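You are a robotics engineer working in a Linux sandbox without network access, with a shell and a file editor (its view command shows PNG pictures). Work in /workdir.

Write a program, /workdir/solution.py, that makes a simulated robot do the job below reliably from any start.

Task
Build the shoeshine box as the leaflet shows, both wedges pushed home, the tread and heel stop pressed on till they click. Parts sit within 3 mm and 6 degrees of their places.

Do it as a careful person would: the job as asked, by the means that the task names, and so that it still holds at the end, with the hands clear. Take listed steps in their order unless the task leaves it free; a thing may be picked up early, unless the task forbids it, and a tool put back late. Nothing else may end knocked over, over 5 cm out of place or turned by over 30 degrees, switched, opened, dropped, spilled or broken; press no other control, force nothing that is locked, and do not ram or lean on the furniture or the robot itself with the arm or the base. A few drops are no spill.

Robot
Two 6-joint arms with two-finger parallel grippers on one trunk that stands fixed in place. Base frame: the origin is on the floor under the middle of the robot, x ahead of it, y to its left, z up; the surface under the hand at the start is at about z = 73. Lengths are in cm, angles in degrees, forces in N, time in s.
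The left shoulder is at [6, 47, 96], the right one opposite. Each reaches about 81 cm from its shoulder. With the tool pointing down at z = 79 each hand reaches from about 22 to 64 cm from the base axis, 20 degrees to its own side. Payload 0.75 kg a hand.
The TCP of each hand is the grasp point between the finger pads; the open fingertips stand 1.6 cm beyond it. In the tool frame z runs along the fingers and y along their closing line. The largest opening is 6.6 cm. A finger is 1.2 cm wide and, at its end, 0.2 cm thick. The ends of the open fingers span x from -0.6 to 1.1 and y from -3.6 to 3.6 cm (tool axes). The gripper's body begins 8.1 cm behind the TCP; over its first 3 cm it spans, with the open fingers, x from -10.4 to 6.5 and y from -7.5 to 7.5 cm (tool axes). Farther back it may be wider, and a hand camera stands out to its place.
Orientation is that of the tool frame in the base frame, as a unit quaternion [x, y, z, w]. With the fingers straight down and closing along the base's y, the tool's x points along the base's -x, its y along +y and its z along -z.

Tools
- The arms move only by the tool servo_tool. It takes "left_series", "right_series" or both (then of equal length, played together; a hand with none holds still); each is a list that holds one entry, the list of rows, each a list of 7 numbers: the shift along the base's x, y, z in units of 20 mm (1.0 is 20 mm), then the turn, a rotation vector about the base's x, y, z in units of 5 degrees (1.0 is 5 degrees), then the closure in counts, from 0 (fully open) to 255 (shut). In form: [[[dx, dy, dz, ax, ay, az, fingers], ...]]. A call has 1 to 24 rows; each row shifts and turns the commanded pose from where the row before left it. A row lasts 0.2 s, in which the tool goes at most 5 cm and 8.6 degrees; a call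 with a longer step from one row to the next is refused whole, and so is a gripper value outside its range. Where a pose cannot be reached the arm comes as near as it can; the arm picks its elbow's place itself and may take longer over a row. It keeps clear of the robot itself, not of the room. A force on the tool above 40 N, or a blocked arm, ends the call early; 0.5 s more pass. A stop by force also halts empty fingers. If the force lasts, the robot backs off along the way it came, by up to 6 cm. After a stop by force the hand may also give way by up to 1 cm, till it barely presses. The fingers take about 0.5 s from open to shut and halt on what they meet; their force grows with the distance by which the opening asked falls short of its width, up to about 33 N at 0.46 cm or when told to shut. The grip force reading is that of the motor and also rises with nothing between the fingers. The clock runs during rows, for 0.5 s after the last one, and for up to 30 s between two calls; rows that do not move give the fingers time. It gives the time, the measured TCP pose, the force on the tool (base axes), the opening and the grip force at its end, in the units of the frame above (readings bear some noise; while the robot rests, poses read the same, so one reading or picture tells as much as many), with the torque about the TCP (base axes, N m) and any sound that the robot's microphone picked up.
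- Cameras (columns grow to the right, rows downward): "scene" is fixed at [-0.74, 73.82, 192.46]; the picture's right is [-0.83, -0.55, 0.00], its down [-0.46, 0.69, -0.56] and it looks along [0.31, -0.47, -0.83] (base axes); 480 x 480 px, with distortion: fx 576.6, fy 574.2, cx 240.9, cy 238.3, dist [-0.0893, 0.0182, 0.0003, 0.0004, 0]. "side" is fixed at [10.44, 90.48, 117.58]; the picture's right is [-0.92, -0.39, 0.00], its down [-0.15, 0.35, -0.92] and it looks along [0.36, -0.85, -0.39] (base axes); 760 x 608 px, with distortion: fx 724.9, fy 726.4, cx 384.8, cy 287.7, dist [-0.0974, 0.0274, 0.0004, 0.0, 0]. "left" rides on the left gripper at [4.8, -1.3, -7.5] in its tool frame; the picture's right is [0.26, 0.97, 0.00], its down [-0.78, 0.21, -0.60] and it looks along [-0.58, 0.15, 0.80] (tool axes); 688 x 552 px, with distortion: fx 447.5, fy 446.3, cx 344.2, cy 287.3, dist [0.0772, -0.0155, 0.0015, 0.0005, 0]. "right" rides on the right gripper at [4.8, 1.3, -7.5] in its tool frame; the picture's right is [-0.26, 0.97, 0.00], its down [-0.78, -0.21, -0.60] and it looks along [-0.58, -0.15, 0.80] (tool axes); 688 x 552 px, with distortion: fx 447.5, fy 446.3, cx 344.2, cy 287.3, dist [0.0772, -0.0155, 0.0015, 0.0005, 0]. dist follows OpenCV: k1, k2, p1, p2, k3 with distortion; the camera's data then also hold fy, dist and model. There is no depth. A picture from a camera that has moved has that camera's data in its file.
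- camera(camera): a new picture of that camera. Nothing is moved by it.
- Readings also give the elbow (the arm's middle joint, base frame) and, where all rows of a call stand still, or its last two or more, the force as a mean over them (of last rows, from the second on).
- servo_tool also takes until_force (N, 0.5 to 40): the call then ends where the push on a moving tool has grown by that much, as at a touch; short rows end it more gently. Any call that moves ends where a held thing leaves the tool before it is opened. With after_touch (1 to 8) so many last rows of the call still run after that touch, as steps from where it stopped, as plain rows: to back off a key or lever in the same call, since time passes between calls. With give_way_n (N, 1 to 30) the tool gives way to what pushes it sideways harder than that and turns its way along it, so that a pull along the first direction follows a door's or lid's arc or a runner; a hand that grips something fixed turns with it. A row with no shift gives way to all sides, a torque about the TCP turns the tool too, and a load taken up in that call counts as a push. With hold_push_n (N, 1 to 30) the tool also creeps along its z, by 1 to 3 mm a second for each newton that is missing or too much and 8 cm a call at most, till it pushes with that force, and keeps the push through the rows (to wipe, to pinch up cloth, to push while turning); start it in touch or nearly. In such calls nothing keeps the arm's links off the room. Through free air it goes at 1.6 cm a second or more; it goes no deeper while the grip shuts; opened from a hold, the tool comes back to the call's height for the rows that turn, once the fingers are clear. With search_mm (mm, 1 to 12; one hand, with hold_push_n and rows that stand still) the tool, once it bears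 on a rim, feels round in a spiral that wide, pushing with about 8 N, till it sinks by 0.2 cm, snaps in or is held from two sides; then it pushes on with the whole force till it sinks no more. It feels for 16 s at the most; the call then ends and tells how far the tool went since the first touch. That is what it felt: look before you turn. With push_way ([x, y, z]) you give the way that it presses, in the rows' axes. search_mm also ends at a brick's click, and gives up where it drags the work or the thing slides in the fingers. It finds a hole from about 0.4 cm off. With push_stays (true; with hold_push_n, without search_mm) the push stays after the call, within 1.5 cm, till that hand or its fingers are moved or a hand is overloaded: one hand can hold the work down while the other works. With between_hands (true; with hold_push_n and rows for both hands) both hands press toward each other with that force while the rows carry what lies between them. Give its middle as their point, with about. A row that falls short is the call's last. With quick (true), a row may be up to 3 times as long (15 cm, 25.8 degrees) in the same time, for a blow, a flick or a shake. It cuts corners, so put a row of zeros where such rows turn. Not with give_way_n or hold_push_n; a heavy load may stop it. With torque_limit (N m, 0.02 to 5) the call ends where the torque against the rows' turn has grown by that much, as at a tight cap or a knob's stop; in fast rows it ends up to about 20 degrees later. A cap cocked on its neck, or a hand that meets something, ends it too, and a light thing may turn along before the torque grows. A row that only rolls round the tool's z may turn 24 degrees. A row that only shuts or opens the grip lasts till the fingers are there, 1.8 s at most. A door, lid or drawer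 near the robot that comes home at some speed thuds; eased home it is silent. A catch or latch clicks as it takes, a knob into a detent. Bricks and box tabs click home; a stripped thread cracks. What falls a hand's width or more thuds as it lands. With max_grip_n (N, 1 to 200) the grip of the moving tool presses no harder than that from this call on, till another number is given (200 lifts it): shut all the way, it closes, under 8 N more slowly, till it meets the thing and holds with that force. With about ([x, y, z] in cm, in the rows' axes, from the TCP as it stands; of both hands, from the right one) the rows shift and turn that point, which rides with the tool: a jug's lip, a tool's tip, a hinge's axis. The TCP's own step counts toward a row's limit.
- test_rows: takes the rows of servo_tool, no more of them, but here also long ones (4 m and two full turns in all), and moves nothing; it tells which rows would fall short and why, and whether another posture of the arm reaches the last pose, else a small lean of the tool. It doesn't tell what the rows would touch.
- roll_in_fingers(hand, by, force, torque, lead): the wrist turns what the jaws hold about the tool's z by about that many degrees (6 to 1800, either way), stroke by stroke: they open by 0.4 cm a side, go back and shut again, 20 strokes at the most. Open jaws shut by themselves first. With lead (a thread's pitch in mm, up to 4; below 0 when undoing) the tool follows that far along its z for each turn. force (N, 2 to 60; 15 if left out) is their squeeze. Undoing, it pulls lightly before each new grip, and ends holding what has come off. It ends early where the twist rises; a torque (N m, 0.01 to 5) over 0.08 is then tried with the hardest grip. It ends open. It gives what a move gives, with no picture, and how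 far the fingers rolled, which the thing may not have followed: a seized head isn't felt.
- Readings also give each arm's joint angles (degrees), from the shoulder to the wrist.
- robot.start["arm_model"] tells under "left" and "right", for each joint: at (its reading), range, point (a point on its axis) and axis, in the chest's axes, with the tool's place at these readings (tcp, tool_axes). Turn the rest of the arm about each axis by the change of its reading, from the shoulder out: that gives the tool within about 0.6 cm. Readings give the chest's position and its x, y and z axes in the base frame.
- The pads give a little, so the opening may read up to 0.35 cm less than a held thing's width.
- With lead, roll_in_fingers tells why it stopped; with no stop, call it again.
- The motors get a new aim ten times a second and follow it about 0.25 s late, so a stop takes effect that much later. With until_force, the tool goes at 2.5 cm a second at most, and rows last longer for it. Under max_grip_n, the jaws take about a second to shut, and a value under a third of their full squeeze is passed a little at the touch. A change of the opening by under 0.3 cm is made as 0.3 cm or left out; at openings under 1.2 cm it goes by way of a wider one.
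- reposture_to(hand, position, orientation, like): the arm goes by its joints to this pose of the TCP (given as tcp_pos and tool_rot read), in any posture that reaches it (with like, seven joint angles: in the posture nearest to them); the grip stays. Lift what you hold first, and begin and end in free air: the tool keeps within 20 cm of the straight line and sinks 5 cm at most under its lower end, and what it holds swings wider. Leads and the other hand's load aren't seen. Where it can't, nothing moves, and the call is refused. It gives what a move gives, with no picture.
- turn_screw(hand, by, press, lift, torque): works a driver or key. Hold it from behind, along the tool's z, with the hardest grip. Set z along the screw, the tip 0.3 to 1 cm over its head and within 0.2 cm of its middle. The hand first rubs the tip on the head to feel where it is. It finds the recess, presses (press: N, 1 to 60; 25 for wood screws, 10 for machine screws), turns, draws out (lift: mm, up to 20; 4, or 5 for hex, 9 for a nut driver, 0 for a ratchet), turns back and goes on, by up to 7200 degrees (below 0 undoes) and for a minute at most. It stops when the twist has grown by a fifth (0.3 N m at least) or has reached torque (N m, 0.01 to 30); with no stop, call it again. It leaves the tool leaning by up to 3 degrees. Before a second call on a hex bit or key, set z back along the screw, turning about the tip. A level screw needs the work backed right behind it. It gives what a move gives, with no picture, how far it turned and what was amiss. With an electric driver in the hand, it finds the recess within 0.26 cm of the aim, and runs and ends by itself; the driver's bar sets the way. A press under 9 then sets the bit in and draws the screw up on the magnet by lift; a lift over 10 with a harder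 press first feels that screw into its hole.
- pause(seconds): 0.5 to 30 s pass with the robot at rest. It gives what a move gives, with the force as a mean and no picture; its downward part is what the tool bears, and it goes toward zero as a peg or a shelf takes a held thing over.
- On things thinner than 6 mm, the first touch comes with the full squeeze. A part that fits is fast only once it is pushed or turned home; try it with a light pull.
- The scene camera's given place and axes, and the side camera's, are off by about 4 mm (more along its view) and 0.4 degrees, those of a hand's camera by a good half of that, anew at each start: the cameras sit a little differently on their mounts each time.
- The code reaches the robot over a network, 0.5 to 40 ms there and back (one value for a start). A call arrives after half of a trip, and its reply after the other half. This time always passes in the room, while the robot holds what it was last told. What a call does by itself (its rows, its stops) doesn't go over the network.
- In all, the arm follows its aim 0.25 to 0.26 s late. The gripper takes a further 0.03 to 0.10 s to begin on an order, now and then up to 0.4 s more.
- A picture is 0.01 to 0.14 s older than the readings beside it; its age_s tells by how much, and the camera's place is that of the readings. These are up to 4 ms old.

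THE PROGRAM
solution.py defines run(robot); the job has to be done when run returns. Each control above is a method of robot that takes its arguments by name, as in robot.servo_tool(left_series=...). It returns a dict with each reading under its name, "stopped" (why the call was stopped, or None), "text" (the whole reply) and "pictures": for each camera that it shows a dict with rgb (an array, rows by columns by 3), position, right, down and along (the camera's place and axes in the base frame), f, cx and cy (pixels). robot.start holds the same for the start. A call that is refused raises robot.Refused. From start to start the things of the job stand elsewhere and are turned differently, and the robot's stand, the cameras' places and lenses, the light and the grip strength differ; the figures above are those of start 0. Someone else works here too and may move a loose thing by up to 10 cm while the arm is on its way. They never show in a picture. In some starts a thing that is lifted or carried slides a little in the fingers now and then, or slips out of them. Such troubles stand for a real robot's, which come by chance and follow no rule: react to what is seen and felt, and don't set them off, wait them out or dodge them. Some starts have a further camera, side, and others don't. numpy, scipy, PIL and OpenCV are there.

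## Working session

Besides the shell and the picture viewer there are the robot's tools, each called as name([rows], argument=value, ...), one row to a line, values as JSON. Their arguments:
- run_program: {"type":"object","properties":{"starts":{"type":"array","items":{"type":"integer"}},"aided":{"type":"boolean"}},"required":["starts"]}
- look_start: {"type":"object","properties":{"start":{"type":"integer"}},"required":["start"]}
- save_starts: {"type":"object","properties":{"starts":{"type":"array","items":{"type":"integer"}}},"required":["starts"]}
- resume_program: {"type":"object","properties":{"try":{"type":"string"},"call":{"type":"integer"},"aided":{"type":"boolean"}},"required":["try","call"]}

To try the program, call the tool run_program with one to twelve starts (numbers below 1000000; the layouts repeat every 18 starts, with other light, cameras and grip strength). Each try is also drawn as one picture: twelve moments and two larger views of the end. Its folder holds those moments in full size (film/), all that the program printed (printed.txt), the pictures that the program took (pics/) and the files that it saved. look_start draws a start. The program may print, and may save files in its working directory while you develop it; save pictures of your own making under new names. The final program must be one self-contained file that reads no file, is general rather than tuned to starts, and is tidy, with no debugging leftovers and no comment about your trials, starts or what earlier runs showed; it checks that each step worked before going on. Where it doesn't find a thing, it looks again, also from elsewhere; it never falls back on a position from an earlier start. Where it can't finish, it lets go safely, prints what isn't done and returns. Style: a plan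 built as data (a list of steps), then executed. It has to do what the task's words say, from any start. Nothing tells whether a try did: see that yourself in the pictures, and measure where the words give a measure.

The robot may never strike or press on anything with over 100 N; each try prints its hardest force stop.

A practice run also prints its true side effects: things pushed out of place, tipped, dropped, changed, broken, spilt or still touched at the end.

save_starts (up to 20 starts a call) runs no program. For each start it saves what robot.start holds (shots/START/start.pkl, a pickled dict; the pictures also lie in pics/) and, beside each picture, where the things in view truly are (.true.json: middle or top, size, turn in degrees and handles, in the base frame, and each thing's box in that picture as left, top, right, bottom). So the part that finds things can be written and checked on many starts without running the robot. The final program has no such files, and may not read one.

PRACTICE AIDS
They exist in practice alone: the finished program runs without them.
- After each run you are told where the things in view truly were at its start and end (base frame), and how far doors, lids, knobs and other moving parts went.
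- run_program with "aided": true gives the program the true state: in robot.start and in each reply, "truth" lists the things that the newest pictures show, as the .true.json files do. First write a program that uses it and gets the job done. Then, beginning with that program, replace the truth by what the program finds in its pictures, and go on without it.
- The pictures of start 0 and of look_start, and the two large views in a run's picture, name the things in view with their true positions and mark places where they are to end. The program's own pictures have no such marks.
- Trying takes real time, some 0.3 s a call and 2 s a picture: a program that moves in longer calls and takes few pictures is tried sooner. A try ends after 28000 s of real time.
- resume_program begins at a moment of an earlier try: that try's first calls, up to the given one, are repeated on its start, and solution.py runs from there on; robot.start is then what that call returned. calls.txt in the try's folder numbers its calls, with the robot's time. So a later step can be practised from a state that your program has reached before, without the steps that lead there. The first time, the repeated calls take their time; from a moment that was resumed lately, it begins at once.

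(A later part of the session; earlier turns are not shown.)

```bash
cd /workdir && cat dev/lab.py dev/hooks.py dev/main.py dev/b.sh dev/build.py; cat /tmp/det2.py /tmp/dry.py /tmp/dryall.sh
```

```text
import os; os.environ['OMP_NUM_THREADS']=os.environ['OPENBLAS_NUM_THREADS']='1'
import glob, pickle, time, sys
_src=''.join(open(f).read() for f in sorted(glob.glob('/workdir/src/*.py')))
open('/tmp/_all.py','w').write(_src); exec(compile(_src,'/tmp/_all.py','exec'))
np.set_printoptions(precision=2,suppress=True,linewidth=170); cv2.setNumThreads(1)
def readlog(path):
    out=[]
    with open(path,'rb') as f:
        while True:
            try: out.append(pickle.load(f))
            except (EOFError,pickle.UnpicklingError): return out
def srun(s): return f"{'007' if s<9 else '008'}_start{s}"
def readq(r,h):
    q=Linkage(h).solve(frame(Rotation.from_quat(r[h+'_tool_rot']).as_matrix(),r[h+'_tcp_pos']))
    return np.array(r[h+'_joint angles'])[[0,1,3,4,5,6]] if np.isnan(q).any() else q
ZERO={h:Linkage(h) for h in SIDES}
def load(run,cal=ZERO):
    L=readlog(f'/workdir/runs/{run}/log.pkl'); V=[]; last=L[0][2]; truth={}
    for n,kw,r in L:
        if 'left_tcp_pos' in r: last=r
        for t in r.get('truth',[]): truth.setdefault((t['name'],tuple(np.round(np.array(t['centre'])/1.0))),t)
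        for c,p in r['pictures'].items():
            if c in SIDES and n!='start':
                p=dict(p,rgb=cv2.imdecode(p['rgb'],1)[...,::-1].copy()); V.append(View(c,p,{h:(readq(last,h),last[h+'_opening']) for h in SIDES},cal))
    return V,list(truth.values())
NAMES={'box floor':FLOOR,'red side board':SIDE,'divider':DIVIDER,'end board':END,'bridge board':BRIDGE,'red wedge':WEDGE,'pillar':PILLAR,'footrest':FOOTREST,'brass heel stop':HEEL,'rubber tread':TREAD,'board stand':RACK,'fittings board':TRAY}
def true_things(truth):
    out=[]
    for t in truth:
        k=NAMES.get(t['name'])
        if k is None: continue
        R=turn(Z,t['yaw'])@(turn(X,t['tilt']) if k is HEEL else np.eye(3)); p=np.array(t['centre'])-R@k.middle
        if k in(RACK,TRAY): p=np.r_[t['centre'][:2],73]
        th=Thing(k,frame(R,p)); th.truth=t; out.append(th)
    return out
def overlay(v,things,scale=1,others=None,gamma=1):
    im=cv2.resize((255*(v.rgb[...,::-1]/255)**gamma).astype(np.uint8),None,fx=scale,fy=scale,interpolation=cv2.INTER_CUBIC)
    for t in things:
        P=outline(v,t,others or things,2000)[0]
        for u in v.project(P)[0]: cv2.circle(im,tuple(int(round(a)) for a in (u+.5)*scale-.5),0 if scale<2 else 1,(0,255,0) if t.kind.colour!='grey' else (255,0,255),-1)
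    return im
def sheet(ims,cols,scale=1,path='/tmp/a.png'):
    H=max(i.shape[0] for i in ims); W=max(i.shape[1] for i in ims)
    ims=[cv2.copyMakeBorder(i,0,H-i.shape[0],0,W-i.shape[1],0) for i in ims]
    if scale!=1: ims=[cv2.resize(i,None,fx=scale,fy=scale,interpolation=cv2.INTER_AREA if scale<1 else cv2.INTER_CUBIC) for i in ims]
    while len(ims)%cols: ims.append(ims[0]*0)
    cv2.imwrite(path,np.vstack([np.hstack(ims[k:k+cols]) for k in range(0,len(ims),cols)]))
exec(open('/workdir/dev/logw.py').read()); exec(open('/workdir/dev/hooks.py').read())
def runviews(run,cal,first=0):
    """call number -> View"""
    L=readlog(f'/workdir/runs/{run}/log.pkl'); V={}; last=L[0][2]
    for i,(n,kw,r) in enumerate(L):
        if 'left_tcp_pos' in r: last=r
        for c,p in r['pictures'].items():
            if c in SIDES and n!='start':
                p=dict(p,rgb=cv2.imdecode(p['rgb'],1)[...,::-1].copy()); V[i+first]=View(c,p,{h:(readq(last,h),last[h+'_opening']) for h in SIDES},cal)
    return V
def fingers(v,im,scale=1):
    for h,a in v.arms.items():
        for s in (1,-1):
            P=carry(a.tool,(finger_points(np.linspace(1.6,-3.9,12))+Y*a.opening/2)*(1,s,1)); u,ok=v.project(P)
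            for p in u[ok]: cv2.circle(im,tuple(int(round(b)) for b in (p+.5)*scale-.5),1,(0,255,255),-1)
    return im
def crop(v,im,point,r,scale=1):
    u=((v.project(np.array([point]))[0][0]+.5)*scale).astype(int); r=int(r*scale); im=cv2.copyMakeBorder(im,2*r+900,2*r+900,2*r+900,2*r+900,0); u+=2*r+900
    return im[u[1]-r:u[1]+r,u[0]-r:u[0]+r]
def survey_of(s,which=1):
    c0,c1,pairs,poses=pickle.load(open(f'/tmp/cal{s}.pkl','rb')); cal=linkages((c0,c1)[which]); V,truth=load(srun(s),cal); T=true_things(truth)
    for t,(k,p) in zip(T,poses): t.pose=p
    return V,T,cal,pairs
def aims_of(L):
    """call number -> {side: commanded pose}, where it is known"""
    aim={h:None for h in SIDES}; out={}
    for i,(n,kw,r) in enumerate(L):
        if n=='reposture_to': aim[kw['hand']]=frame(Rotation.from_quat(kw['orientation']).as_matrix(),kw['position'])
        if n=='servo_tool':
            for h in SIDES:
                if h+'_series' in kw and aim[h] is not None:
                    for row in kw[h+'_series'][0]: aim[h]=nudged(aim[h],np.array(row[:6])*ROW_UNITS)
                    if r['stopped'] or any('out of reach' in k for k in r): aim[h]=None
            out[i]=dict(aim)
    return out
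def ck(run,call):
    ns=sorted(int(os.path.basename(f)[2:-4]) for f in glob.glob(f'/workdir/runs/{run}/ck*.pkl')); n=max(k for k in ns if k<=call)
    return restore(f'/workdir/runs/{run}/ck{n}.pkl')[0]
_LOGS={}
def logof(run):
    if run not in _LOGS: _LOGS[run]=readlog(f'/workdir/runs/{run}/log.pkl')
    return _LOGS[run]
def views(run,cal,a,b,first=0):
    L=logof(run); V={}; last=L[0][2]
    for i,(n,kw,r) in enumerate(L):
        if 'left_tcp_pos' in r: last=r
        if a<=i+first<=b and n=='camera':
            for c,p in r['pictures'].items():
                p=dict(p,rgb=cv2.imdecode(p['rgb'],1)[...,::-1].copy()); V[i+first]=View(c,p,{h:(readq(last,h),last[h+'_opening']) for h in SIDES},cal)
    return V
def track(run,name,a,b,first=0,side=None,tol=0.25):
    old=[]
    for i,(n,kw,r) in enumerate(logof(run)):
        if a<=i+first<=b and n=='camera':
            for t in r.get('truth',[]):
                key=np.r_[t['centre'],t['yaw']/8,t['tilt']/8]
                if name in t['name'] and not any(np.abs(key-o).max()<tol for o in old[-8:]):
                    old.append(key); print(i+first,t['name'],t['centre'],t['yaw'],t['tilt'])
def label(im,s):
    im=im.copy(); cv2.putText(im,str(s),(5,28),0,1.0,(0,0,255),2); return im
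def rectify(v,pose,xs,zs,y,s=60,g=0.75):
    x=np.arange(*xs,1/s); z=np.arange(zs[1],zs[0],-1/s)
    G=np.stack(np.broadcast_arrays(x[None],y,z[:,None]),-1)
    im=sample(v.rgb,v.project(carry(pose,G.reshape(-1,3)))[0].reshape(len(z),len(x),2))[...,::-1]
    return (255*(im/255)**g).astype(np.uint8).copy()
import types, io, os, traceback
NAMES={'box floor':FLOOR,'red side board':SIDE,'divider':DIVIDER,'end board':END,'bridge board':BRIDGE,'red wedge':WEDGE,'pillar':PILLAR,'footrest':FOOTREST,'brass heel stop':HEEL,'rubber tread':TREAD,'board stand':RACK,'fittings board':TRAY}
def true_things(truth):
    out=[]
    for t in truth:
        k=NAMES.get(t['name'])
        if k is None: continue
        R=turn(Z,t['yaw']+180*(k is WEDGE))@(turn(Z,90)@turn(X,t['tilt']) if k is HEEL else np.eye(3)); p=np.array(t['centre'])-R@k.middle
        if k in(RACK,TRAY): p=np.r_[t['centre'][:2],73]
        out.append(Thing(k,frame(R,p))); out[-1].truth=t
    return out
KINDS={k.name:k for k in list(globals().values()) if isinstance(k,Kind)}
CLASSES={k:v for k,v in list(globals().items()) if isinstance(v,type) and v.__module__==__name__}
SEATID={id(q):'S%d%s'%(i,k.name) for k,qs in SEATS.items() for i,q in enumerate(qs)}
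class P(pickle.Pickler):
    def persistent_id(s,o):
        if isinstance(o,Kind): return 'K'+o.name
        if isinstance(o,Log): return 'R'
        if isinstance(o,np.ndarray) and id(o) in SEATID: return SEATID[id(o)]
        if isinstance(o,type) and CLASSES.get(o.__name__) is o: return 'C'+o.__name__
    def reducer_override(s,o):
        if CLASSES.get(type(o).__name__) is type(o) and not isinstance(o,(Kind,Log)): return (object.__new__,(type(o),),{k:(v if k!='rgb' else np.zeros(v.shape[:2]+(0,),np.uint8)) for k,v in o.__dict__.items() if k not in('reply','open_pixels')})
        return NotImplemented
class U(pickle.Unpickler):
    def persistent_load(s,i): return SEATS[KINDS[i[2:]]][int(i[1])] if i[0]=='S' else KINDS[i[1:]] if i[0]=='K' else CLASSES[i[1:]] if i[0]=='C' else s.robot
LOG=[None]
def note(*w):
    r=LOG[0]; print('%4d'%(r.n if r else 0),*[round(float(a),2) if isinstance(a,(float,np.floating)) else a for a in w])
def checkpoint(shop,label):
    n=LOG[0].n; note('==== checkpoint',label,'clock',shop.rig.reply['clock'],'cpu %.0f'%time.process_time())
    with open(f'ck{n}.pkl','wb') as f: P(f).dump((shop,label))
def restore(path,robot=None):
    u=U(open(path,'rb')); u.robot=robot; shop,label=u.load(); shop.scene.__dict__.setdefault('shunned',[]); return shop,label
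def begin(robot,resume=None):
    sys.stdout=open('out.txt','w',buffering=1); LOG[0]=r=Log(robot)
    if not resume: return Workshop(r),None
    run,n=resume; shop,label=restore(f'/workdir/runs/{run}/ck{n}.pkl',r); r.n=n; shop.rig.call('pause',seconds=0.5)
    return shop,label
_Workshop=Workshop
def run(robot):
    shop,label=begin(robot,globals().get('RESUME'))
    try:
        execute(shop); checkpoint(shop,'end')
        withdraw(shop)
        import resource; print('rss',resource.getrusage(0).ru_maxrss//1024,'NOT DONE',[s.name for s in PLAN if not s.done(shop)])
    except Exception: traceback.print_exc(file=sys.stdout)
# usage: b.sh "python statements for /tmp/opt.py"
cd /workdir; echo -e "$1" > /tmp/opt.py; python dev/build.py dev/logw.py dev/hooks.py dev/main.py /tmp/opt.py
import glob, sys
src=''.join(open(f).read() for f in sorted(glob.glob('/workdir/src/*.py')))
for extra in sys.argv[1:]: src+='\n\n'+open(extra).read()
open('/workdir/solution.py','w').write(src); compile(src,'solution.py','exec')
exec(open('/workdir/dev/lab.py').read())
note=lambda *a:None
def err(t,T):
    best=(99,99)
    for o in T:
        if o.kind is t.kind:
            e=(np.linalg.norm(t.middle-o.middle),min(apart(t.pose@tw,o.pose)[1] for tw in t.kind.twins))
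            if e[0]+abs(e[1])/10<best[0]+abs(best[1])/10: best=e
    return best
for s in eval(sys.argv[1]):
    cal={h:Linkage(h) for h in SIDES}; V,truth=load(srun(s),cal); T=true_things(truth); t0=time.process_time()
    shop=object.__new__(Workshop); shop.scene=Scene(); shop.rig=types.SimpleNamespace(calibration=cal)
    shop.understand(V); known=shop.scene.things
    E=[(t.kind.name,*np.round(err(t,T),2).tolist()) for t in known]
    print(s,len(known),'t %.0f'%(time.process_time()-t0),[e for e in E if e[1]>.9 or abs(e[2])>8],[k.name for k in KINDS.values() if k.colour and sum(t.kind is k for t in known)<k.count],flush=True)
    pickle.dump([(t.kind.name,t.pose) for t in known],open(f'/tmp/det{s}.pkl','wb'))
    S=shop.scene.surroundings; pickle.dump((S.edge,S.top,S.field),open(f'/tmp/sur{s}.pkl','wb'))
exec(open('/workdir/dev/lab.py').read())
class Dry(Workshop):
    def __init__(s,k):
        s.scene=Scene(); cal={h:Linkage(h) for h in SIDES}; s.arms=[Arm(h,cal) for h in SIDES]
        s.site,s.reserved,s.rack_drawn=None,[],False
        s.scene.things=[Thing(KINDS[n],p) for n,p in pickle.load(open(f'/tmp/det{k}.pkl','rb'))]
        S=s.scene.surroundings=object.__new__(Surroundings); S.edge,S.top,S.field=pickle.load(open(f'/tmp/sur{k}.pkl','rb'))
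        for a in s.arms: a.q=PARK.copy(); a.opening=6.6
        s.rig=types.SimpleNamespace(follow=s.follow,grip=lambda *a:0,settle=lambda *a,**k:0,slide=lambda *a,**k:0,line=lambda arm,g,*a:arm.solve(g[None]),reply={'left_wrist_force':0,'right_wrist_force':0},other=lambda a:s.arms[a is s.arms[0]])
    def follow(s,arm,path,dwell=0):
        assert np.isfinite(path).all(); arm.q=path[-1]
        if arm.held: arm.held.pose=arm.tool@arm.grasp
    def inspect(s,t,*a):
        if t.kind is TREAD and t.pose[2,2]<0: t.pose=at(*t.middle[:2],t.skin[:,2].min()-73,heading(t.pose))@TREAD.resting(turn(X,20))
        if t.kind is HEEL and .2<-t.pose[2,2]<.6:
            t.pose=at(*t.middle[:2],0,heading(t.pose))@HEEL.resting(turn(X,90*np.sign(t.pose[2,1])))
    def travel(s,*a): pass
    def reach_for(s,arm,t,g): arm.q=arm.solve(t.pose@g.pose); arm.held=t; arm.grasp=inverse(g.pose)
    take=reach_for
    def let_go(s,arm): arm.held=None
    def set_down(s,arm,pose): arm.held.pose=pose; arm.held=None
OUT=[]
def note(*w):
    if w[0]==' grasp': OUT.append('%s:%s %.0f'%(w[1][0].upper(),w[2][:4],w[3]))
    elif w[0]=='site':
        t='site %s %.0f'%(w[2].round(1),w[3])
        if t not in OUT: OUT.append(t); OUT.append('%.0f'%w[1])
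    elif w[0]==' drag': OUT.append('drag %s %.0f/%d'%(w[1][0],w[2],w[3]))
    elif w[0]==' rake': OUT.append('RAKE '+w[1][:4]+' top'*bool(w[3][2]))
    elif w[0]==' rack': OUT.append('rack %.1f %.1f'%w[1:])
    elif w[0]==' direct': OUT.append('(%.0f|%.0f)'%(w[1],w[3]))
def plot(shop,k):
    im=np.full((290,600,3),255,np.uint8); f=lambda P:np.c_[(55-P[:,1])*5,(72-P[:,0])*5].astype(np.int32)
    xs=72-np.arange(290)/5; ys=55-np.arange(600)/5; G=np.stack([*np.meshgrid(xs,ys,indexing='ij'),np.full((290,600),73.5)],-1)
    im[table_plan([],shop.scene.surroundings.top)(G)<0]=225; im[shop.scene.surroundings.distance(G)<0]=(200,200,240)
    for t in sorted(shop.scene.things,key=lambda t:t.middle[2]):
        c={'brown':(60,80,130),'red':(0,0,220),'tan':(80,170,220),'grey':(170,170,170),'black':(0,0,0),'brass':(0,220,220),None:(120,200,120)}[t.kind.colour]
        cv2.fillConvexPoly(im,cv2.convexHull(f(t.skin)),(250,180,180) if t.kind is FOOTREST else c)
    for t in shop.reserved[::3]: cv2.polylines(im,[cv2.convexHull(f(t.skin))],True,(255,0,0),1)
    cv2.putText(im,str(k),(5,20),0,.7,(0,0,0),2); cv2.rectangle(im,(0,0),(599,289),(0,0,0)); cv2.imwrite(f'/tmp/dry{k}.png',im)
    with open(f'/tmp/dry{k}.pkl','wb') as o: pickle.dump(([(t.kind.name,t.pose,t.seat is not None and [q is t.seat for q in SEATS[t.kind]].index(True)+1) for t in shop.scene.things],shop.site,[t.pose for t in shop.reserved]),o)
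def failed(k):
    shop=Dry(k); T,shop.site,R=pickle.load(open(f'/tmp/dry{k}.pkl','rb')); shop.reserved=[Thing(FLOOR,p) for p in R]
    shop.scene.things=[Thing(KINDS[n],p,SEATS[KINDS[n]][i-1] if i else None) for n,p,i in T]; return shop
for k in eval(sys.argv[1]):
    shop=Dry(k); OUT.clear(); t0=time.process_time()
    try:
        lay_floor(shop); OUT.append('||')
        for kind in list(SEATS)[1:]:
            for seat in SEATS[kind]:
                pose,shifts=approach(kind,target(shop,kind,seat))
                part=min(shop.needed(kind), key=lambda thing: min(best_transfer(shop, thing, pose, shifts).cost, 50)+ 0.05 * np.linalg.norm(thing.middle - pose[:3, 3]))
                tr=bring_within_reach(shop,part,pose,shifts); pick_up(shop,part,tr,pose); tr.arm.held=None; part.pose=target(shop,kind,seat); part.seat=seat
    except Trouble as e: OUT.append('FAIL '+str(e)); plot(shop,k)
    print(k,'t%.0f'%(time.process_time()-t0),', '.join(OUT),flush=True)
timeout 570 python /tmp/dry.py "$1" > /tmp/d0.txt 2>&1 & timeout 570 python /tmp/dry.py "$2" > /tmp/d1.txt 2>&1; wait; cat /tmp/d0.txt /tmp/d1.txt
```

```bash
cd /workdir && cat src/20_vision.py
```

```text
# ---------------------------------------------------------------- pictures

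VIEW_SPREAD = np.array([0.03] * 3 + [0.08] * 3)
STAND = Thing(PLATFORM, frame())


class View:
    """One picture of a hand camera, with the joint readings and openings of both arms."""

    def __init__(self, side, picture, readings, calibration):
        self.side, self.readings, self.rgb = side, readings, picture["rgb"]
        self.matrix = np.array([[picture["f"], 0, picture["cx"]], [0, picture["fy"], picture["cy"]], [0, 0, 1]])
        self.dist = np.array(picture["dist"], float)
        axes = Rotation.from_matrix(np.c_[picture["right"], picture["down"], picture["along"]]).as_matrix()
        self.mount = inverse(Linkage(side).forward(readings[side][0])) @ frame(axes, picture["position"])
        self.drift = {}
        self.calibrate(calibration)

    def imagined(self, readings, calibration):
        """The view that this camera would have at other readings."""
        view = copy.copy(self)
        view.readings, view.drift = readings, {}
        view.calibrate(calibration)
        return view

    def calibrate(self, calibration):
        self.arms = {side: Posture(calibration[side], *reading) for side, reading in self.readings.items()}
        self.pose = self.arms[self.side].tool @ self.mount @ calibration[self.side].lens

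    @property
    def eye(self):
        return self.pose[:3, 3]

    def levers(self):
        """How the camera shifts and turns with the faults of both arms."""
        arm = self.arms[self.side]
        return np.hstack([arm.linkage.levers(arm.q, self.pose) * (side == self.side) for side in SIDES])

    def project(self, points):
        """Pixels, and whether they lie in the picture."""
        p = carry(inverse(self.pose), points)
        x, y = (np.clip(p[..., k] / np.maximum(p[..., 2], 0.1), -1.3, 1.3) for k in (0, 1))
        k1, k2, p1, p2, k3 = self.dist
        r = x * x + y * y
        gain = 1 + r * (k1 + r * (k2 + r * k3))
        u = self.matrix[0, 0] * (x * gain + 2 * p1 * x * y + p2 * (r + 2 * x * x)) + self.matrix[0, 2]
        v = self.matrix[1, 1] * (y * gain + p1 * (r + 2 * y * y) + 2 * p2 * x * y) + self.matrix[1, 2]
        rows, columns = self.rgb.shape[:2]
        return np.stack([u, v], -1), (p[..., 2] > 2) & (u > 3) & (u < columns - 4) & (v > 3) & (v < rows - 4)

    def rays(self, pixels):
        flat = cv2.undistortPoints(np.array(pixels, float)[:, None], self.matrix, self.dist)[:, 0]
        return np.c_[flat, np.ones(len(flat))]

    def shows(self, points, things=()):
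        """Which points are in the picture and hidden neither by the robot nor by the things."""
        shown = self.project(points)[1]
        for side, arm in self.arms.items():
            shown[shown] = ~arm.hides(self.eye, points[shown], side == self.side)
        for thing in [STAND, *things]:
            rays, centre = points[shown] - self.eye, thing.middle - self.eye
            near = shown.copy()
            near[shown] = np.linalg.norm(np.cross(unit(rays), centre), axis=1) < thing.kind.reach
            back = inverse(thing.pose)
            for prism in thing.kind.prisms if near.any() else ():
                shown[near] &= ~prism.hides(carry(back, self.eye), carry(back, points[near]))
        return shown

    @cached_property
    def open_pixels(self):
        """A mask of the picture that leaves out the robot."""
        rows, columns = self.rgb.shape[:2]
        grid = np.stack(np.meshgrid(np.arange(4, columns, 8), np.arange(4, rows, 8)), -1)
        points = carry(self.pose, self.rays(grid.reshape(-1, 2)) * 200)
        hidden = STAND.kind.prisms[0].hides(self.eye, points)
        for side, arm in self.arms.items():
            hidden |= arm.hides(self.eye, points, side == self.side)
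        hidden = cv2.dilate(hidden.reshape(grid.shape[:2]).astype(np.uint8), np.ones((3, 3)))
        return cv2.resize(1 - hidden, (columns, rows), interpolation=cv2.INTER_NEAREST)


def sample(image, pixels):
    pixels = np.asarray(pixels, np.float32)
    flat = pixels.reshape(-1, pixels.shape[-2], 2)
    values = cv2.remap(image, flat, None, cv2.INTER_LINEAR, borderMode=cv2.BORDER_REPLICATE)
    return values.reshape(pixels.shape[:-1] + image.shape[2:])


def linkages(faults):
    return {side: Linkage(side, fault) for side, fault in zip(SIDES, np.reshape(faults, (2, -1)))}


def matched_spots(views):
    """Rows of two views' numbers and their rays to a spot that both show."""
    finder, spots = cv2.SIFT_create(1200, contrastThreshold=0.008, edgeThreshold=8), []
    for view in views:
        grey = cv2.GaussianBlur(cv2.cvtColor(view.rgb, cv2.COLOR_RGB2GRAY), (0, 0), 0.8)
        keys, marks = finder.detectAndCompute(grey, view.open_pixels)
        rays = view.rays([np.array(key.pt) - 0.25 for key in keys])
        ways = rays @ view.pose[:3, :3].T
        ground = view.eye + ways * ((TABLE - view.eye[2]) / np.minimum(ways[:, 2:], -0.05))
        spots.append((rays, np.sqrt(marks / marks.sum(1, keepdims=True)), ground))
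    pairs = []
    for i, j in itertools.combinations(range(len(views)), 2):
        (rays_i, marks_i, ground_i), (rays_j, marks_j, ground_j) = spots[i], spots[j]
        if np.linalg.norm(np.median(ground_i, 0) - np.median(ground_j, 0)) > 40:
            continue
        alike = marks_i @ marks_j.T
        own, best = np.arange(len(alike)), alike.argmax(1)
        first, mutual = alike[own, best], alike.argmax(0)[best] == own
        alike[own, best] = 0
        good = mutual & (1 - first < 0.6 * (1 - alike.max(1))) & (np.linalg.norm(ground_i - ground_j[best], axis=1) < 18)
        pairs += [np.r_[i, j, rays_i[k], rays_j[best[k]]] for k in own[good][np.argsort(-first[good])][:60]]
    if len(pairs) < 100:
        raise Trouble("the pictures have too little in common")
    return np.array(pairs)


def meetings(poses, pairs):
    """Where the rays of matched spots meet, by what angle they miss each other, and the sine of their angle."""
    first, second = pairs[:, :2].T.astype(int)
    a, b = (np.einsum("nij,nj->ni", poses[k, :3, :3], pairs[:, c:c + 3]) for k, c in ((first, 2), (second, 5)))
    base = poses[second, :3, 3] - poses[first, :3, 3]
    across_a, across_b, normal = np.cross(base, b), np.cross(base, a), np.cross(a, b)
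    points = poses[first, :3, 3] + a * ((across_a * normal).sum(1) / (normal ** 2).sum(1))[:, None]
    miss = (a * across_a).sum(1) / np.sqrt((across_a ** 2 + across_b ** 2).sum(1))
    return points, miss, np.linalg.norm(np.cross(unit(a), unit(b)), axis=1)


def calibrate_by_texture(views, pairs):
    """The linkages of both arms that make the rays to matched spots meet."""
    left = np.array([view.side == "left" for view in views])[:, None, None]
    q, mounts = np.array([view.readings[view.side][0] for view in views]), np.array([view.mount for view in views])

    def misses(faults, scale):
        poses = np.where(left, *(linkage.forward(q) @ mounts @ linkage.lens for linkage in linkages(faults).values()))
        miss = views[0].matrix[0, 0] * meetings(poses, pairs)[1]
        return np.r_[0.5 * np.sign(miss) * np.sqrt(np.log1p((miss / scale) ** 2)), faults]

    faults = np.zeros(2 * len(FAULTS))
    for scale in (12, 3, 1):
        faults = least_squares(misses, faults, args=(scale,), max_nfev=8).x
    return linkages(faults)


# ---------------------------------------------------------------- fitting shapes to edges

PEAKS = 4


def spread(pose=frame(), shift=(0.1, 0.1, 0.1), tilt=(0.5, 0.5, 0.5)):
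    """A matrix that maps six unit errors to a twist, with the given sizes along the axes of a pose."""
    return np.kron(np.eye(2), pose[:3, :3]) * np.r_[shift, tilt]


def lying(shift, yaw, lift=0.05, tilt=0.2):
    return spread(frame(), (shift, shift, lift), (tilt, tilt, yaw))


@dataclass(eq=False)
class Group:
    """Things that are fitted as one rigid body. The fit fills in how well the pictures bear them out."""
    things: list
    spread: np.ndarray
    pivot: np.ndarray = None
    support: float = 0.0
    seen: float = 0.0


def outline(view, thing, things, most):
    """Points of the thing's edges that the view shows, their directions, and their weights."""
    if thing in view.drift:
        then = Thing(thing.kind, view.drift[thing] @ thing.pose)
        thing, things = then, [then if other is thing else other for other in things]
    rows = thing.kind.edges
    eye = carry(inverse(thing.pose), view.eye)
    sight = unit(eye - rows[:, :3])
    facing = np.stack([(rows[:, k:k + 3] * sight).sum(1) for k in (6, 9)])
    rim = (facing[0] > 0) != (facing[1] > 0)
    kept = rim | ((rows[:, 14] > 0) & (facing.min(0) > 0.1))
    rows, sight, rim = rows[kept], sight[kept], rim[kept]
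    outward, across = unit(rows[:, 6:9] + rows[:, 9:12]), np.cross(rows[:, 3:6], sight)
    across_unit = unit(across) * np.sign((across * outward).sum(1, keepdims=True))
    points = carry(thing.pose, rows[:, :3] + across_unit * rows[:, 13:14])
    pixels = rows[:, 12] * np.linalg.norm(across, axis=1) * view.matrix[0, 0] / np.linalg.norm(points - view.eye, axis=1)
    probes = points + 0.04 * outward @ thing.pose[:3, :3].T
    shown = np.flatnonzero(view.shows(probes, things) & (probes[:, 2] > TABLE - 0.1))
    stride = len(shown) // most + 1
    shown = shown[::stride]
    weight = np.minimum(pixels[shown] * stride / 4, 1) * np.where(rim[shown], 1, 0.5)
    return points[shown], rows[shown, 3:6] @ thing.pose[:3, :3].T, weight


def edge_peaks(image, pixels, normals, width):
    """Offsets along each normal of the strongest edges that run across it, and their strengths from 0 to 1."""
    steps = np.arange(-width - 1, width + 1.1, 0.5)
    tangents = normals[:, ::-1] * (1, -1)
    line = pixels[:, None] + steps[:, None] * normals[:, None]
    left, middle, right = (sample(image, line + k * tangents[:, None]) for k in (-1.2, 0, 1.2))
    profile = (left + middle + right) / 3
    across = ((profile[:, 2:] - profile[:, :-2]) ** 2).sum(-1)
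    along = ((left - right)[:, 1:-1] ** 2).sum(-1) / 2.4 ** 2
    slope = np.sqrt(across)
    before, here, after = slope[:, :-2], slope[:, 1:-1], slope[:, 2:]
    clean = np.maximum(across - 5 * along - 3, 0)[:, 1:-1] ** 0.5
    strength = np.where((here > before) & (here >= after), clean / (clean + 5), 0)
    offset = steps[2:-2] + 0.25 * (after - before) / np.maximum(2 * here - before - after, 1e-6)
    order = np.argsort(-strength, 1)[:, :PEAKS]
    strength = np.take_along_axis(strength, order, 1)
    return np.where(strength > 0, np.take_along_axis(offset, order, 1), 99), strength


class Evidence:
    """For edge points of the groups in all views: where edges lie near them, and how the unknowns move them."""

    def __init__(self, views, groups, things, view_spreads, width, most):
        columns = 6 * (len(groups) + len(views))
        parts = []
        for v, view in enumerate(views):
            found = [(g, *outline(view, thing, things, most)) for g, group in enumerate(groups) for thing in group.things]
            owner = np.concatenate([np.full(len(f[1]), f[0]) for f in found])
            points, ways, weight = (np.concatenate([f[k] for f in found]) for k in (1, 2, 3))
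            if len(points) == 0:
                continue
            pixels = view.project(points)[0]
            flow = np.stack([view.project(points + 0.01 * axis)[0] - pixels for axis in (X, Y, Z)], -1) * 100
            normals = unit(np.einsum("nij,nj->ni", flow, ways))[:, ::-1] * (1, -1)
            pull = np.einsum("ni,nij->nj", normals, flow)
            pivots = np.array([group.pivot for group in groups])[owner]
            of_group, of_view = (np.c_[pull, np.radians(np.cross(points - p, pull))] for p in (pivots, view.eye))
            of_group = np.einsum("ni,nij->nj", of_group, np.array([group.spread for group in groups])[owner])
            image = cv2.GaussianBlur(view.rgb.astype(np.float32), (0, 0), 0.6)
            parts.append((owner, np.full(len(owner), len(groups) + v), of_group, -of_view @ view_spreads[v], weight,
                          *edge_peaks(image, pixels, normals, width)))
        if not parts:
            parts = [(np.zeros(0, int),) * 2 + (np.zeros((0, 6)),) * 2 + (np.zeros(0),) + (np.zeros((0, PEAKS)),) * 2]
        self.group, self.view, self.of_group, self.of_view, self.weight, self.offset, self.strength = (
            np.concatenate(column) for column in zip(*parts))
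        self.columns = columns

    def moved(self, x):
        return (self.of_group * x[self.group]).sum(1) + (self.of_view * x[self.view]).sum(1)

    def match(self, moved, blur, rows=slice(None)):
        """For each point, the miss to the edge that suits it best, and how well that one suits."""
        miss = self.offset[rows] - moved[..., None]
        suits = self.strength[rows] / (1 + (miss / blur) ** 2) ** 2
        best = suits.argmax(-1)[..., None]
        return np.take_along_axis(miss, best, -1)[..., 0], np.take_along_axis(suits, best, -1)[..., 0]

    def search(self, x, block, blur, random):
        """Tries many values for the six unknowns of one group or view, polishes the best and keeps the winner."""
        rows = np.flatnonzero((self.group == block) | (self.view == block))
        rows = rows[::len(rows) // 400 + 1]
        if len(rows) < 8:
            return
        lever = np.where(self.group[rows, None] == block, self.of_group[rows], self.of_view[rows]).astype(np.float32)
        rest, weight = self.moved(x)[rows] - lever @ x[block], self.weight[rows]
        loose = np.linalg.norm(lever, axis=0) > 0.7 * np.sqrt(len(rows))
        if not loose.any():
            return

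        def scores(tries, width):
            return self.match(rest + tries @ lever.T, width, rows)[1] @ weight - 0.01 * weight.sum() * (tries ** 2).sum(1)

        tries = np.vstack([x[block], np.where(loose, random.normal(0, 1.1, (60 * loose.sum() ** 2, 6)), x[block])])
        tries = np.vstack([tries[:1], tries[np.argsort(-scores(tries, 2 * blur))[:12]]])
        for width in blur * np.array([2, 2, 1.5, 1.5, 1, 1]):
            miss, suits = self.match(rest + tries @ lever.T, width, rows)
            weighted = (suits * weight / width ** 2)[..., None] * lever
            normal = np.swapaxes(weighted, 1, 2) @ lever + np.eye(6)
            tries = tries + np.linalg.solve(normal, (np.einsum("tni,tn->ti", weighted, miss) - tries)[..., None])[..., 0]
        x[block] = tries[scores(tries, blur).argmax()]

    def normal_equations(self, x, blur):
        miss, suits = self.match(self.moved(x), blur)
        weight = suits * self.weight / blur ** 2 / 2
        normal, right = np.zeros((self.columns, self.columns)), np.zeros(self.columns)
        pair = self.group * self.columns + self.view
        for key in np.unique(pair):
            rows = pair == key
            index = np.r_[6 * (key // self.columns) + np.arange(6), 6 * (key % self.columns) + np.arange(6)]
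            lever = np.c_[self.of_group[rows], self.of_view[rows]]
            normal[np.ix_(index, index)] += (lever.T * weight[rows]) @ lever
            right[index] += (lever.T * weight[rows]) @ miss[rows]
        return normal, right


def fit(views, groups, things, width=12, view_spread=1.0, calibration=None, most=200):
    """Moves the groups, and a little the cameras, till the things' edges lie on edges in the pictures.

    With a calibration, that one is refined as well.
    """
    random, count = np.random.default_rng(0), len(groups)
    view_spreads = [np.diag(VIEW_SPREAD * s) for s in np.broadcast_to(view_spread, len(views))]
    for group in groups:
        if group.pivot is None:
            group.pivot = np.mean([thing.middle for thing in group.things], 0)
    prior = np.eye(6 * (count + len(views)))
    if calibration:
        levers = np.vstack([np.zeros((6 * count, 2 * len(FAULTS)))]
                           + [np.linalg.solve(scale, view.levers() / 2) for view, scale in zip(views, view_spreads)])
        prior = np.linalg.inv(prior + levers @ levers.T)
    total = np.zeros((count + len(views), 6))
    for reach, blurs in ((width, (2.5, 2, 1.5, 1.2, 1)), (4, (1.2, 1, 0.8, 0.8, 0.8))):
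        evidence = Evidence(views, groups, things, view_spreads, reach, most)
        x = np.zeros_like(total)
        for block in [*range(len(x)), *range(count)] if reach > 4 else ():
            evidence.search(x, block, 1.2, random)
        for blur in blurs:
            normal, right = evidence.normal_equations(x, blur)
            x += np.linalg.solve(normal + prior, right - prior @ (total + x).ravel()).reshape(-1, 6)
        total += x
        for group, step in zip(groups, x):
            twist = group.spread @ step
            motion = nudged(frame(place=group.pivot), twist) @ frame(place=-group.pivot)
            group.pivot = group.pivot + twist[:3]
            for thing in group.things:
                thing.pose = motion @ thing.pose
        for view, scale, step in zip(views, view_spreads, x[count:]):
            view.pose = nudged(view.pose, scale @ step)
    miss, suits = evidence.match(evidence.moved(x), 1.5)
    for g, group in enumerate(groups):
        weight = evidence.weight * (evidence.group == g)
        group.seen = weight.sum()
        group.support = weight @ np.minimum(suits * 1.5, 1) / max(group.seen, 1)
    if calibration:
        faults = np.concatenate([linkage.fault for linkage in calibration.values()])
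        calibration.update(linkages(faults + levers.T @ prior @ total.ravel() / 2))


def grain(image):
    """For each pixel, the direction of the edge through it as a vector of twice its angle, short for a faint edge."""
    dx, dy = (cv2.Sobel(image, cv2.CV_32F, *order) / 8 for order in ((1, 0), (0, 1)))
    xx, yy, xy = (dx * dx).sum(-1), (dy * dy).sum(-1), (dx * dy).sum(-1)
    return np.dstack([yy - xx, -2 * xy]) / (xx + yy + 9)[..., None]


def scan(views, group, things, count=3):
    """The few best motions, of many within the group's spread, for bringing its outline onto edges."""
    random, shown = np.random.default_rng(0), []
    pivot = np.mean([thing.middle for thing in group.things], 0) if group.pivot is None else group.pivot
    for view in views:
        lines = zip(*(outline(view, thing, things, 70 // len(group.things)) for thing in group.things))
        points, ways, weight = (np.concatenate(column) for column in lines)
        if len(points) > 3:
            edges = grain(cv2.GaussianBlur(view.rgb.astype(np.float32), (0, 0), 1)) * view.open_pixels[..., None]
            shown.append((view, points, ways, weight, edges, view.matrix[0, 0] / np.linalg.norm(view.eye - pivot)))
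    if not shown:
        return []

    def scores(tries, blur):
        moves, total = motions(tries @ group.spread.T, pivot), 0
        for view, points, ways, weight, edges, scale in shown:
            pixels, inside = view.project(carry(moves, points))
            dx, dy = np.moveaxis(unit(view.project(carry(moves, points + 0.05 * ways))[0] - pixels), -1, 0)
            seen = sample(cv2.GaussianBlur(edges, (0, 0), blur * scale), pixels)
            total = total + ((seen[..., 0] * (dx * dx - dy * dy) + seen[..., 1] * 2 * dx * dy) * inside) @ weight
        return total

    sizes = np.linalg.norm(group.spread, axis=0) * np.repeat([1, np.radians(group.things[0].kind.reach)], 3)
    tries = random.uniform(-1, 1, (2500, 6))
    ranked, best = tries[np.argsort(-scores(tries, 0.28))], []
    while len(ranked) and len(best) < 10:
        best.append(ranked[0])
        ranked = ranked[np.abs((ranked - ranked[0]) * sizes).max(1) > 0.7]
    for blur in (0.22, 0.15, 0.1, 0.08):
        steps = random.normal(0, 1, (len(best), 40, 6)) * np.minimum(blur / sizes, 0.3)
        tries = np.array(best)[:, None] + steps * (np.arange(40) > 0)[:, None]
        found = scores(tries.reshape(-1, 6), blur).reshape(len(best), -1)
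        best, found = tries[np.arange(len(best)), found.argmax(1)], found.max(1)
    kept = []
    for k in np.argsort(-found):
        if found[k] > 0.6 * found.max() and all(np.abs((best[k] - other) * sizes).max() > 0.4 for other in kept):
            kept.append(best[k])
    return motions(np.reshape(kept[:count], (-1, 6)) @ group.spread.T, pivot)
```

```bash
cd /workdir && cat src/10_parts.py
```

```text
# ---------------------------------------------------------------- the kit

UPRIGHT = frame(turn(X, 90))
GRAIN, HALO = 0.1, 4.0


class Prism:
    """Outlines (the first with the solid inside, the others holes) drawn out along z, with an optional round edge."""

    def __init__(self, loops, low, high, pose=frame(), radius=0.0, spacing=0.35, sharp=(True, True)):
        loops = [np.asarray(loop, float) for loop in loops]
        turning = [cv2.contourArea(loop.astype(np.float32), True) > 0 for loop in loops]
        self.loops = [loop if (k == 0) == turning[k] else loop[::-1] for k, loop in enumerate(loops)]
        self.low, self.high, self.pose, self.radius, self.spacing, self.sharp = low, high, pose, radius, spacing, sharp
        self.starts = np.vstack(self.loops)
        self.ends = np.vstack([np.roll(loop, -1, 0) for loop in self.loops])
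        self.box = np.array([np.r_[loops[0].min(0), low], np.r_[loops[0].max(0), high]])
        self.corner = self.box[0, :2] - HALO
        solid = np.zeros(((np.ptp(self.box, axis=0)[1::-1] + 2 * HALO) / GRAIN).astype(int), np.uint8)
        cv2.fillPoly(solid, [np.round((loop - self.corner) / GRAIN * 16).astype(np.int32) for loop in loops], 1, shift=4)
        outside, inside = (cv2.distanceTransform(m, cv2.DIST_L2, 5) for m in (1 - solid, solid))
        self.field = (outside - np.maximum(inside - 1, 0)) * GRAIN

    def edges(self):
        """Rows of point, direction, the two faces' normals, length, radius, and whether the edge is sharp."""
        rows = []

        def add(start, end, first, second, sharp):
            length = np.linalg.norm(end - start)
            count = max(1, round(length / self.spacing))
            rows.extend(np.r_[start + (end - start) * (k + 0.5) / count, unit(end - start), first, second,
                              length / count, self.radius, sharp and not self.radius] for k in range(count))

        for loop in self.loops:
            steps = np.roll(loop, -1, 0) - loop
            normals = unit(np.c_[steps[:, 1], -steps[:, 0], np.zeros(len(loop))])
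            for point, step, normal, before in zip(loop, steps, normals, np.roll(normals, 1, 0)):
                add(np.r_[point, self.high], np.r_[point + step, self.high], normal, Z, self.sharp[1])
                add(np.r_[point, self.low], np.r_[point + step, self.low], normal, -Z, self.sharp[0])
                add(np.r_[point, self.low], np.r_[point, self.high], normal, before, normal @ before < 0.8)
        rows = np.array(rows)
        rows[:, :12] = (rows[:, :12].reshape(-1, 3) @ self.pose[:3, :3].T).reshape(-1, 12)
        rows[:, :3] += self.pose[:3, 3]
        return rows

    def distance(self, points):
        """Signed distance of points given in the frame of the part."""
        p = carry(inverse(self.pose), points)
        cell = np.round((p[:, :2] - self.corner) / GRAIN).astype(int)
        kept = np.clip(cell, 0, np.array(self.field.shape[::-1]) - 1)
        flat = self.field[kept[:, 1], kept[:, 0]] + np.abs(cell - kept).max(1) * GRAIN
        tall = np.maximum(self.low - p[:, 2], p[:, 2] - self.high)
        outside = np.hypot(np.maximum(flat, 0), np.maximum(tall, 0))
        return outside + np.minimum(np.maximum(flat, tall), 0) - self.radius

    def hides(self, eye, points):
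        """Which of the points the prism hides from the eye, all in the frame of the part."""
        back = inverse(self.pose)
        eye = carry(back, eye)
        rays = carry(back, points) - eye + 1e-9
        walls = np.sort((self.box[None] - eye) / rays[:, None], 1)
        enter, leave = np.maximum(walls[:, 0].max(1), 0), np.minimum(walls[:, 1].min(1), 1)
        hidden = enter < leave
        ray = rays[hidden, :2]
        a, b = self.starts - eye[:2], self.ends - eye[:2]
        side_a, side_b = (ray[:, :1] * c[:, 1] - ray[:, 1:] * c[:, 0] for c in (a, b))
        crossing = (side_a > 0) != (side_b > 0)
        where = (a[:, 0] * b[:, 1] - a[:, 1] * b[:, 0]) / np.where(crossing, side_b - side_a, 1)
        before = (crossing & (where < enter[hidden, None] + 1e-9)).sum(1)
        within = (crossing & (where < leave[hidden, None])).sum(1) - before
        hidden[hidden] = (before % 2 == 1) | (within > 0)
        return hidden


def oblong(length, width, x=0.0, y=0.0):
    return np.array([(1, -1), (1, 1), (-1, 1), (-1, -1)]) * (length / 2, width / 2) + (x, y)


def disc(diameter, x=0.0, y=0.0, sides=16):
    a = np.arange(sides) * 2 * np.pi / sides
    return np.c_[np.cos(a), np.sin(a)] * diameter / (1 + np.cos(np.pi / sides)) + (x, y)


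def mirrored(half, axis=0):
    half = np.array(half, float)
    return np.vstack([half, half[::-1] * ((-1, 1), (1, -1))[axis]])


def notch(x, width, mouth, depth, lead=0.15):
    """A notch in an outline that runs toward +x along its lower edge, or toward -x along its upper edge."""
    s = np.sign(depth)
    w, c = s * width / 2, s * lead
    return [(x - w - c, mouth), (x - w, mouth + c), (x - w, mouth + depth),
            (x + w, mouth + depth), (x + w, mouth + c), (x + w + c, mouth)]


def board(half, thickness, holes=()):
    return [Prism([mirrored(half), *holes], -thickness / 2, thickness / 2, UPRIGHT)]


def peg(diameter, low, high, x=0.0):
    return Prism([disc(diameter - 0.2, x)], low + 0.1, high - 0.1, radius=0.1, spacing=0.15)


class Kind:
    """A sort of thing: its shape as it sits in the box, its colour, the rolls about its x with which it
    can lie, and the turns that leave it the same: about its z, and over about its x."""

    def __init__(self, name, prisms, colour=None, rolls=(0,), turns=(0, 180), over=(0,), count=1):
        self.name, self.prisms, self.colour, self.rolls, self.count = name, prisms, colour, rolls, count
        self.edges = np.vstack([prism.edges() for prism in prisms])
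        points = self.edges[:, :3] + unit(self.edges[:, 6:9] + self.edges[:, 9:12]) * self.edges[:, 13:14]
        self.skin = points[np.unique(np.round(points / 0.6), axis=0, return_index=True)[1]]
        self.hull = points[ConvexHull(points).vertices]
        self.middle, self.half = (points.min(0) + points.max(0)) / 2, np.ptp(points, axis=0) / 2
        self.reach = np.linalg.norm(points - self.middle, axis=1).max()
        centre = frame(place=self.middle)
        self.twins = np.array([centre @ frame(turn(X, b) @ turn(Z, a)) @ inverse(centre) for b in over for a in turns])

    def distance(self, points):
        return np.min([prism.distance(points) for prism in self.prisms], 0)

    def resting(self, rotation, height=TABLE):
        """The pose with this turn in which it lies at a height, its middle over the origin."""
        place = -rotation @ self.middle
        return frame(rotation, (place[0], place[1], height - (self.hull @ rotation[2]).min()))


SOLE = [(-9.2, 0.95), (-8.9, 1.55), (-8.5, 2.0), (-8, 2.3), (-7, 2.53), (-6, 2.6), (-5, 2.6), (-4, 2.53), (-3, 2.35),
        (-2, 2.1), (-1, 2.0), (0, 2.05), (1, 2.2), (2, 2.45), (3, 2.7), (4, 2.85), (5, 2.9), (6, 2.8), (7, 2.5),
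        (8, 1.95), (9.2, 0.9)]
TREAD_END = [(1.9, -2.2), (2.5, -2.04), (2.94, -1.6), (3.1, -1.0), (3.1, 1.0), (2.94, 1.6), (2.5, 2.04), (1.9, 2.2)]

FLOOR = Kind("floor", [Prism([oblong(28, 16), oblong(1.32, 7.15, 11.5), oblong(1.32, 7.15, -11.5)], 0, 1.7)], "brown")
END = Kind("end board", board(
    [(3.35, -1.2), (3.5, -1.05), (3.5, 0), (8, 0), (8, 7), *notch(6.2, 1.0, 7, -3.55), (4.75, 7),
     (2.75, 13.5), (1.5, 13.5), (1.5, 17.4), (1.2, 17.7)], 1.2, [oblong(1.1, 1.36, 0, 15.53)]), "tan", (0, 90), count=2)
SIDE = Kind("side board", board(
    [*notch(11.5, 1.32, 0, 3.5), (14, 0), (14, 7), *notch(3.8, 1.0, 7, -3.5)], 0.9), "red", (0, 90, 180), count=2)
DIVIDER = Kind("divider", board([*notch(6.2, 1.0, 0, 3.5), (8, 0), (8, 7)], 0.9), "tan", (0, 90, 180), count=2)
BRIDGE = Kind("bridge", [Prism(
    [mirrored([(15.7, -2.75), (16.5, -1.95), (16.5, 1.95), (15.7, 2.75)]), oblong(1.4, 3.15, 11.5),
     oblong(1.4, 3.15, -11.5), disc(1.32, 5), disc(1.32, -5)], 0, 1.4)], "brown", (0, 90), over=(0, 180))
WEDGE = Kind("wedge", [Prism(
    [[(-2.8, 0), (2.8, 0), (2.8, 0.6), (2.65, 0.77), (-2.8, 1.55)]], -0.5, 0.5, UPRIGHT, spacing=0.15)],
    "red", (0, 90, -90, 180), (0,), count=2)
PILLAR = Kind("pillar", [
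    peg(1.2, -1.1, 4.5), Prism([disc(2.48, sides=24)], 0.8, 2.6, spacing=0.2, sharp=(False, False)),
    Prism([disc(3.0, sides=32)], 0, 0.5, sharp=(True, False)), Prism([disc(3.0, sides=32)], 2.9, 3.4, sharp=(False, True))],
    "tan", (0, 90), range(0, 360, 15), (0, 180), 2)
FOOTREST = Kind("footrest", [Prism(
    [mirrored(SOLE, 1), disc(1.27, 5), disc(1.27, -5), disc(0.55, 2.8), disc(0.55, 7.2),
     disc(0.55, -7.6, 1.3), disc(0.55, -7.6, -1.3)], 0, 1.2)], "grey", turns=(0,), over=(0, 180))
TREAD = Kind("tread", [Prism([mirrored(TREAD_END)], 0, 0.7, spacing=0.2),
                       peg(0.5, -0.8, 0.2, 2.2), peg(0.5, -0.8, 0.2, -2.2)], "black", (0, 180))
HEEL = Kind("heel stop", [Prism([oblong(3.6, 1.0)], 0.2, 1.2, radius=0.2, spacing=0.15),
                          peg(0.5, -0.8, 0.2, 1.3), peg(0.5, -0.8, 0.2, -1.3)], "brass", (90, 180, 0))
SLOTS = list(zip((SIDE, SIDE, DIVIDER, DIVIDER, END, END), np.arange(-2.5, 3) * 5.4))
CHEEKS = [(y + side * (kind.half[1] + 0.45) + dy, z) for kind, y in SLOTS for side in (-1, 1)
          for dy, z in ((-0.4, 0.8), (-0.4, 3.2), (0.4, 3.2), (0.4, 0.8))]
RACK = Kind("rack", [Prism([oblong(16, 31)], 0, 0.8),
                     Prism([[(-15, 0.4), *CHEEKS, (15, 0.4)]], -3, 3, frame(np.c_[Y, Z, X]))])
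TRAY = Kind("fittings board", [Prism([oblong(20, 17), disc(1.32, -6, 5.5), disc(1.32, 2, 5.5)], 0, 1.4),
                               Prism([oblong(2.7, 2.7, -4.5, -4)], 1.4, 2.4), Prism([oblong(1.9, 1.6, 5.5, -4)], 1.4, 2.4)],
            "grey", turns=(0,))
PLATFORM = Kind("platform", [Prism([oblong(14, 120, 11.2)], 78.3, 83.3, spacing=20)])


@dataclass(eq=False)
class Thing:
    kind: Kind
    pose: np.ndarray
    seat: np.ndarray = None
    home: bool = False

    @property
    def middle(self):
        return carry(self.pose, self.kind.middle)

    def distance(self, points):
        return self.kind.distance(carry(inverse(self.pose), points))

    @property
    def skin(self):
        return carry(self.pose, self.kind.skin)


def stocked_rack():
    """The rack with the six boards that stand in it at first."""
    return [Thing(kind, at(0, y, 0.8) @ kind.resting(np.eye(3))) for kind, y in SLOTS] + [Thing(RACK, at(z=TABLE))]
```

```bash
cd /workdir && bash dev/cut.sh 024_start39 60 125 "" 170 | head -70; ls runs/024_start39/ck*; echo; bash dev/cut.sh 024_start43 1060 1200 "" 170 | head -90
```

```text
 65 hint floor 0.9 [-0.01 -0.06 0.04]
 65 site 36.42 [46.4 -1. ] 91.0 from [56.87 -1.91] -90.96 to -89.0 True
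 65 move aside tread [53.49 -14.8 75.44]
 74 hint tread 0.65 [0.02 -0.03 0.03]
 74 found tread [0.72 0.43] [53.51 -14.83 75.48] [0. 0. 1.]
 74 direct inf stop 5.95 [52.64 -36.44 75.42]
 74 grasp right tread 0.61 4.4 [0.25 -0.03 -0.97] [0.09 0.24 -0.97] [6.92 36.65 95.43 19.1 42.78 106.89]
 78 fit 1 | tread 1 94 0.77 [0. 0.02 -0. 0.04 -0.04 0.08]
 84 at grasp [0.04 -0. -0.02 0.02 -0.22 -0.02]
 85 closed 3.52 4.4 [0.04 0.01 -0.01 0.02 -0.22 -0.02]
 91 fit 1 | tread 1 59 0.38 [-0.02 -0.04 -0.01 -0.05 -0.18 -0.06]
 91 SLID tread 0.38 0.61 [-0.32 -0.83 -1.6 -2.32 1.07 0.35]
 106 hint tread 0.22 [-0.13 -0.11 0.12]
 106 found tread [0.29 0.3 0.33] [53.2 -35.43 76.17] [-0. -0. 1.]
 116 hint tread 0.31 [-0.06 -0.14 0.03]
 116 found tread [0.38 0.25 0.27] [52.58 -36.58 75.41] [0.03 -0. 1. ]
lay the floor ready: the tread is not where it was
 116 ==== checkpoint lay the floor ready clock 313.6 cpu 108
runs/024_start39/ck0.pkl
runs/024_start39/ck116.pkl
runs/024_start39/ck1415.pkl
runs/024_start39/ck1467.pkl
runs/024_start39/ck168.pkl
runs/024_start39/ck1981.pkl
runs/024_start39/ck56.pkl
runs/024_start39/ck779.pkl
runs/024_start39/ck831.pkl

1060 pushed 0.01 [0.05 -0.07 0.03 0.05 -0.07 -0.03] [-3.0, -2.6, -2.5]
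1071 fit 4 | side board 12 1279 0.71 [-0. -0.02 0.01 0.06 0. 0.1 ] | footrest 1 412 0.72 [0.02 -0.1 -0.02 -0.4 -0.25 -0.03]
1071 fit 4 | footrest 1 403 0.74 [0.01 0.01 -0.02 -0. -0.03 -0.06]
1071 MISFIT footrest [-0.05 -0.08 -0.04 -0.05 -0.07 -0. ] [-0.19 0.21 -0.08] 0.72
1071 ==== checkpoint put in the tread clock 2341.7 cpu 260
1083 hint tread 0.65 [0. -0. -0.06]
1083 found tread [0.72 0.24] [43.32 -30.82 75.28] [-0.01 0.01 1. ]
1083 grasp right tread 4.88 4.4 [-0.01 0.61 -0.79] [0.03 0.61 -0.79] [48.3 42.12 53.01 25.77 59.46 131.82]
1085 fit 1 | tread 1 95 0.81 [0.06 -0.07 -0. -0.12 0.13 -0.05]
1092 at grasp [0.06 -0.03 0.01 0.03 -0.08 -0.32]
1093 closed 3.41 4.4 [0.08 -0.02 0.01 0.03 -0.23 -0.38]
1096 heard thud
put in the tread: the right arm stopped: stopped in row 18 (right hand): the held thing left the tool; the commanded pose is now the measured one
1096 ==== checkpoint put in the tread clock 2408.4 cpu 266
1150 hint side board 0.72 [0.03 0.04 0.01]
1150 stock [('side board', 0.87, 486), ('side board', 0.69, 392), ('divider', 0.9, 304), ('divider', 0.92, 313), ('end board', 0.81, 336), ('end board', 0.66, 272), ('flo
1150 hint fittings board 0.86 [0.01 0. 0.01]
1150 hint heel stop 0.81 [0.08 -0.02 0.01]
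1150 hint tread 0.0 [0. 0. 0.]
1150 found tread [0.07 0.61] [27.05 34.15 73.74] [0. 0. -1.]
1150 ==== checkpoint put in the tread clock 2514.8 cpu 293
1156 hint tread 0.53 [0.04 0.23 0.05]
1156 found tread [0.6 0.65] [43.22 29.29 73.91] [-0.05 -0.02 -1. ]
1162 hint tread 0.13 [-0.21 -0.28 0.04]
1162 found tread [0.2 0.26 0.09] [53.53 26.78 76.82] [-0. 0. 1.]
1170 hint tread 0.24 [0.06 0.02 -0.07]
1170 found tread [0.31 0.35 0.16] [53.43 26.77 73.34] [-0. 0. 1.]
put in the tread: the tread is not where it was
1170 ==== checkpoint put in the tread clock 2596.4 cpu 333
```

```bash
cd /workdir && cat > /tmp/t1.py <<'E'
exec(open('/workdir/dev/lab.py').read())
shop=ck('024_start39',116); V=views('024_start39',shop.rig.calibration,99,116)
track('024_start39','tread',60,170)
ims=[label(crop(v,v.rgb[...,::-1].copy(),(53,-35.7,75.7),110)[::-1,::-1].copy(),k) for k,v in V.items()]
shop=ck('024_start43',1096); V=views('024_start43',shop.rig.calibration,1097,1150)
track('024_start43','tread',1080,1170)
for k,v in V.items():
    if v.shows(np.array([(47.4,-10.1,82.9)]),shop.box)[0]: ims.append(label(crop(v,v.rgb[...,::-1].copy(),(47.4,-10.1,82.5),110)[::-1,::-1].copy(),k))
sheet(ims,6,1)
E
python /tmp/t1.py
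```

```text
62 rubber tread [53.4, -14.9, 75.5] -7.0 0
91 rubber tread [52.7, -36.6, 78.2] 70.0 0
99 rubber tread [53.0, -35.7, 75.7] 70.0 13
1080 rubber tread [42.6, -31.6, 75.4] -90.0 0
1101 rubber tread [47.4, -10.1, 82.5] -89.0 25
```

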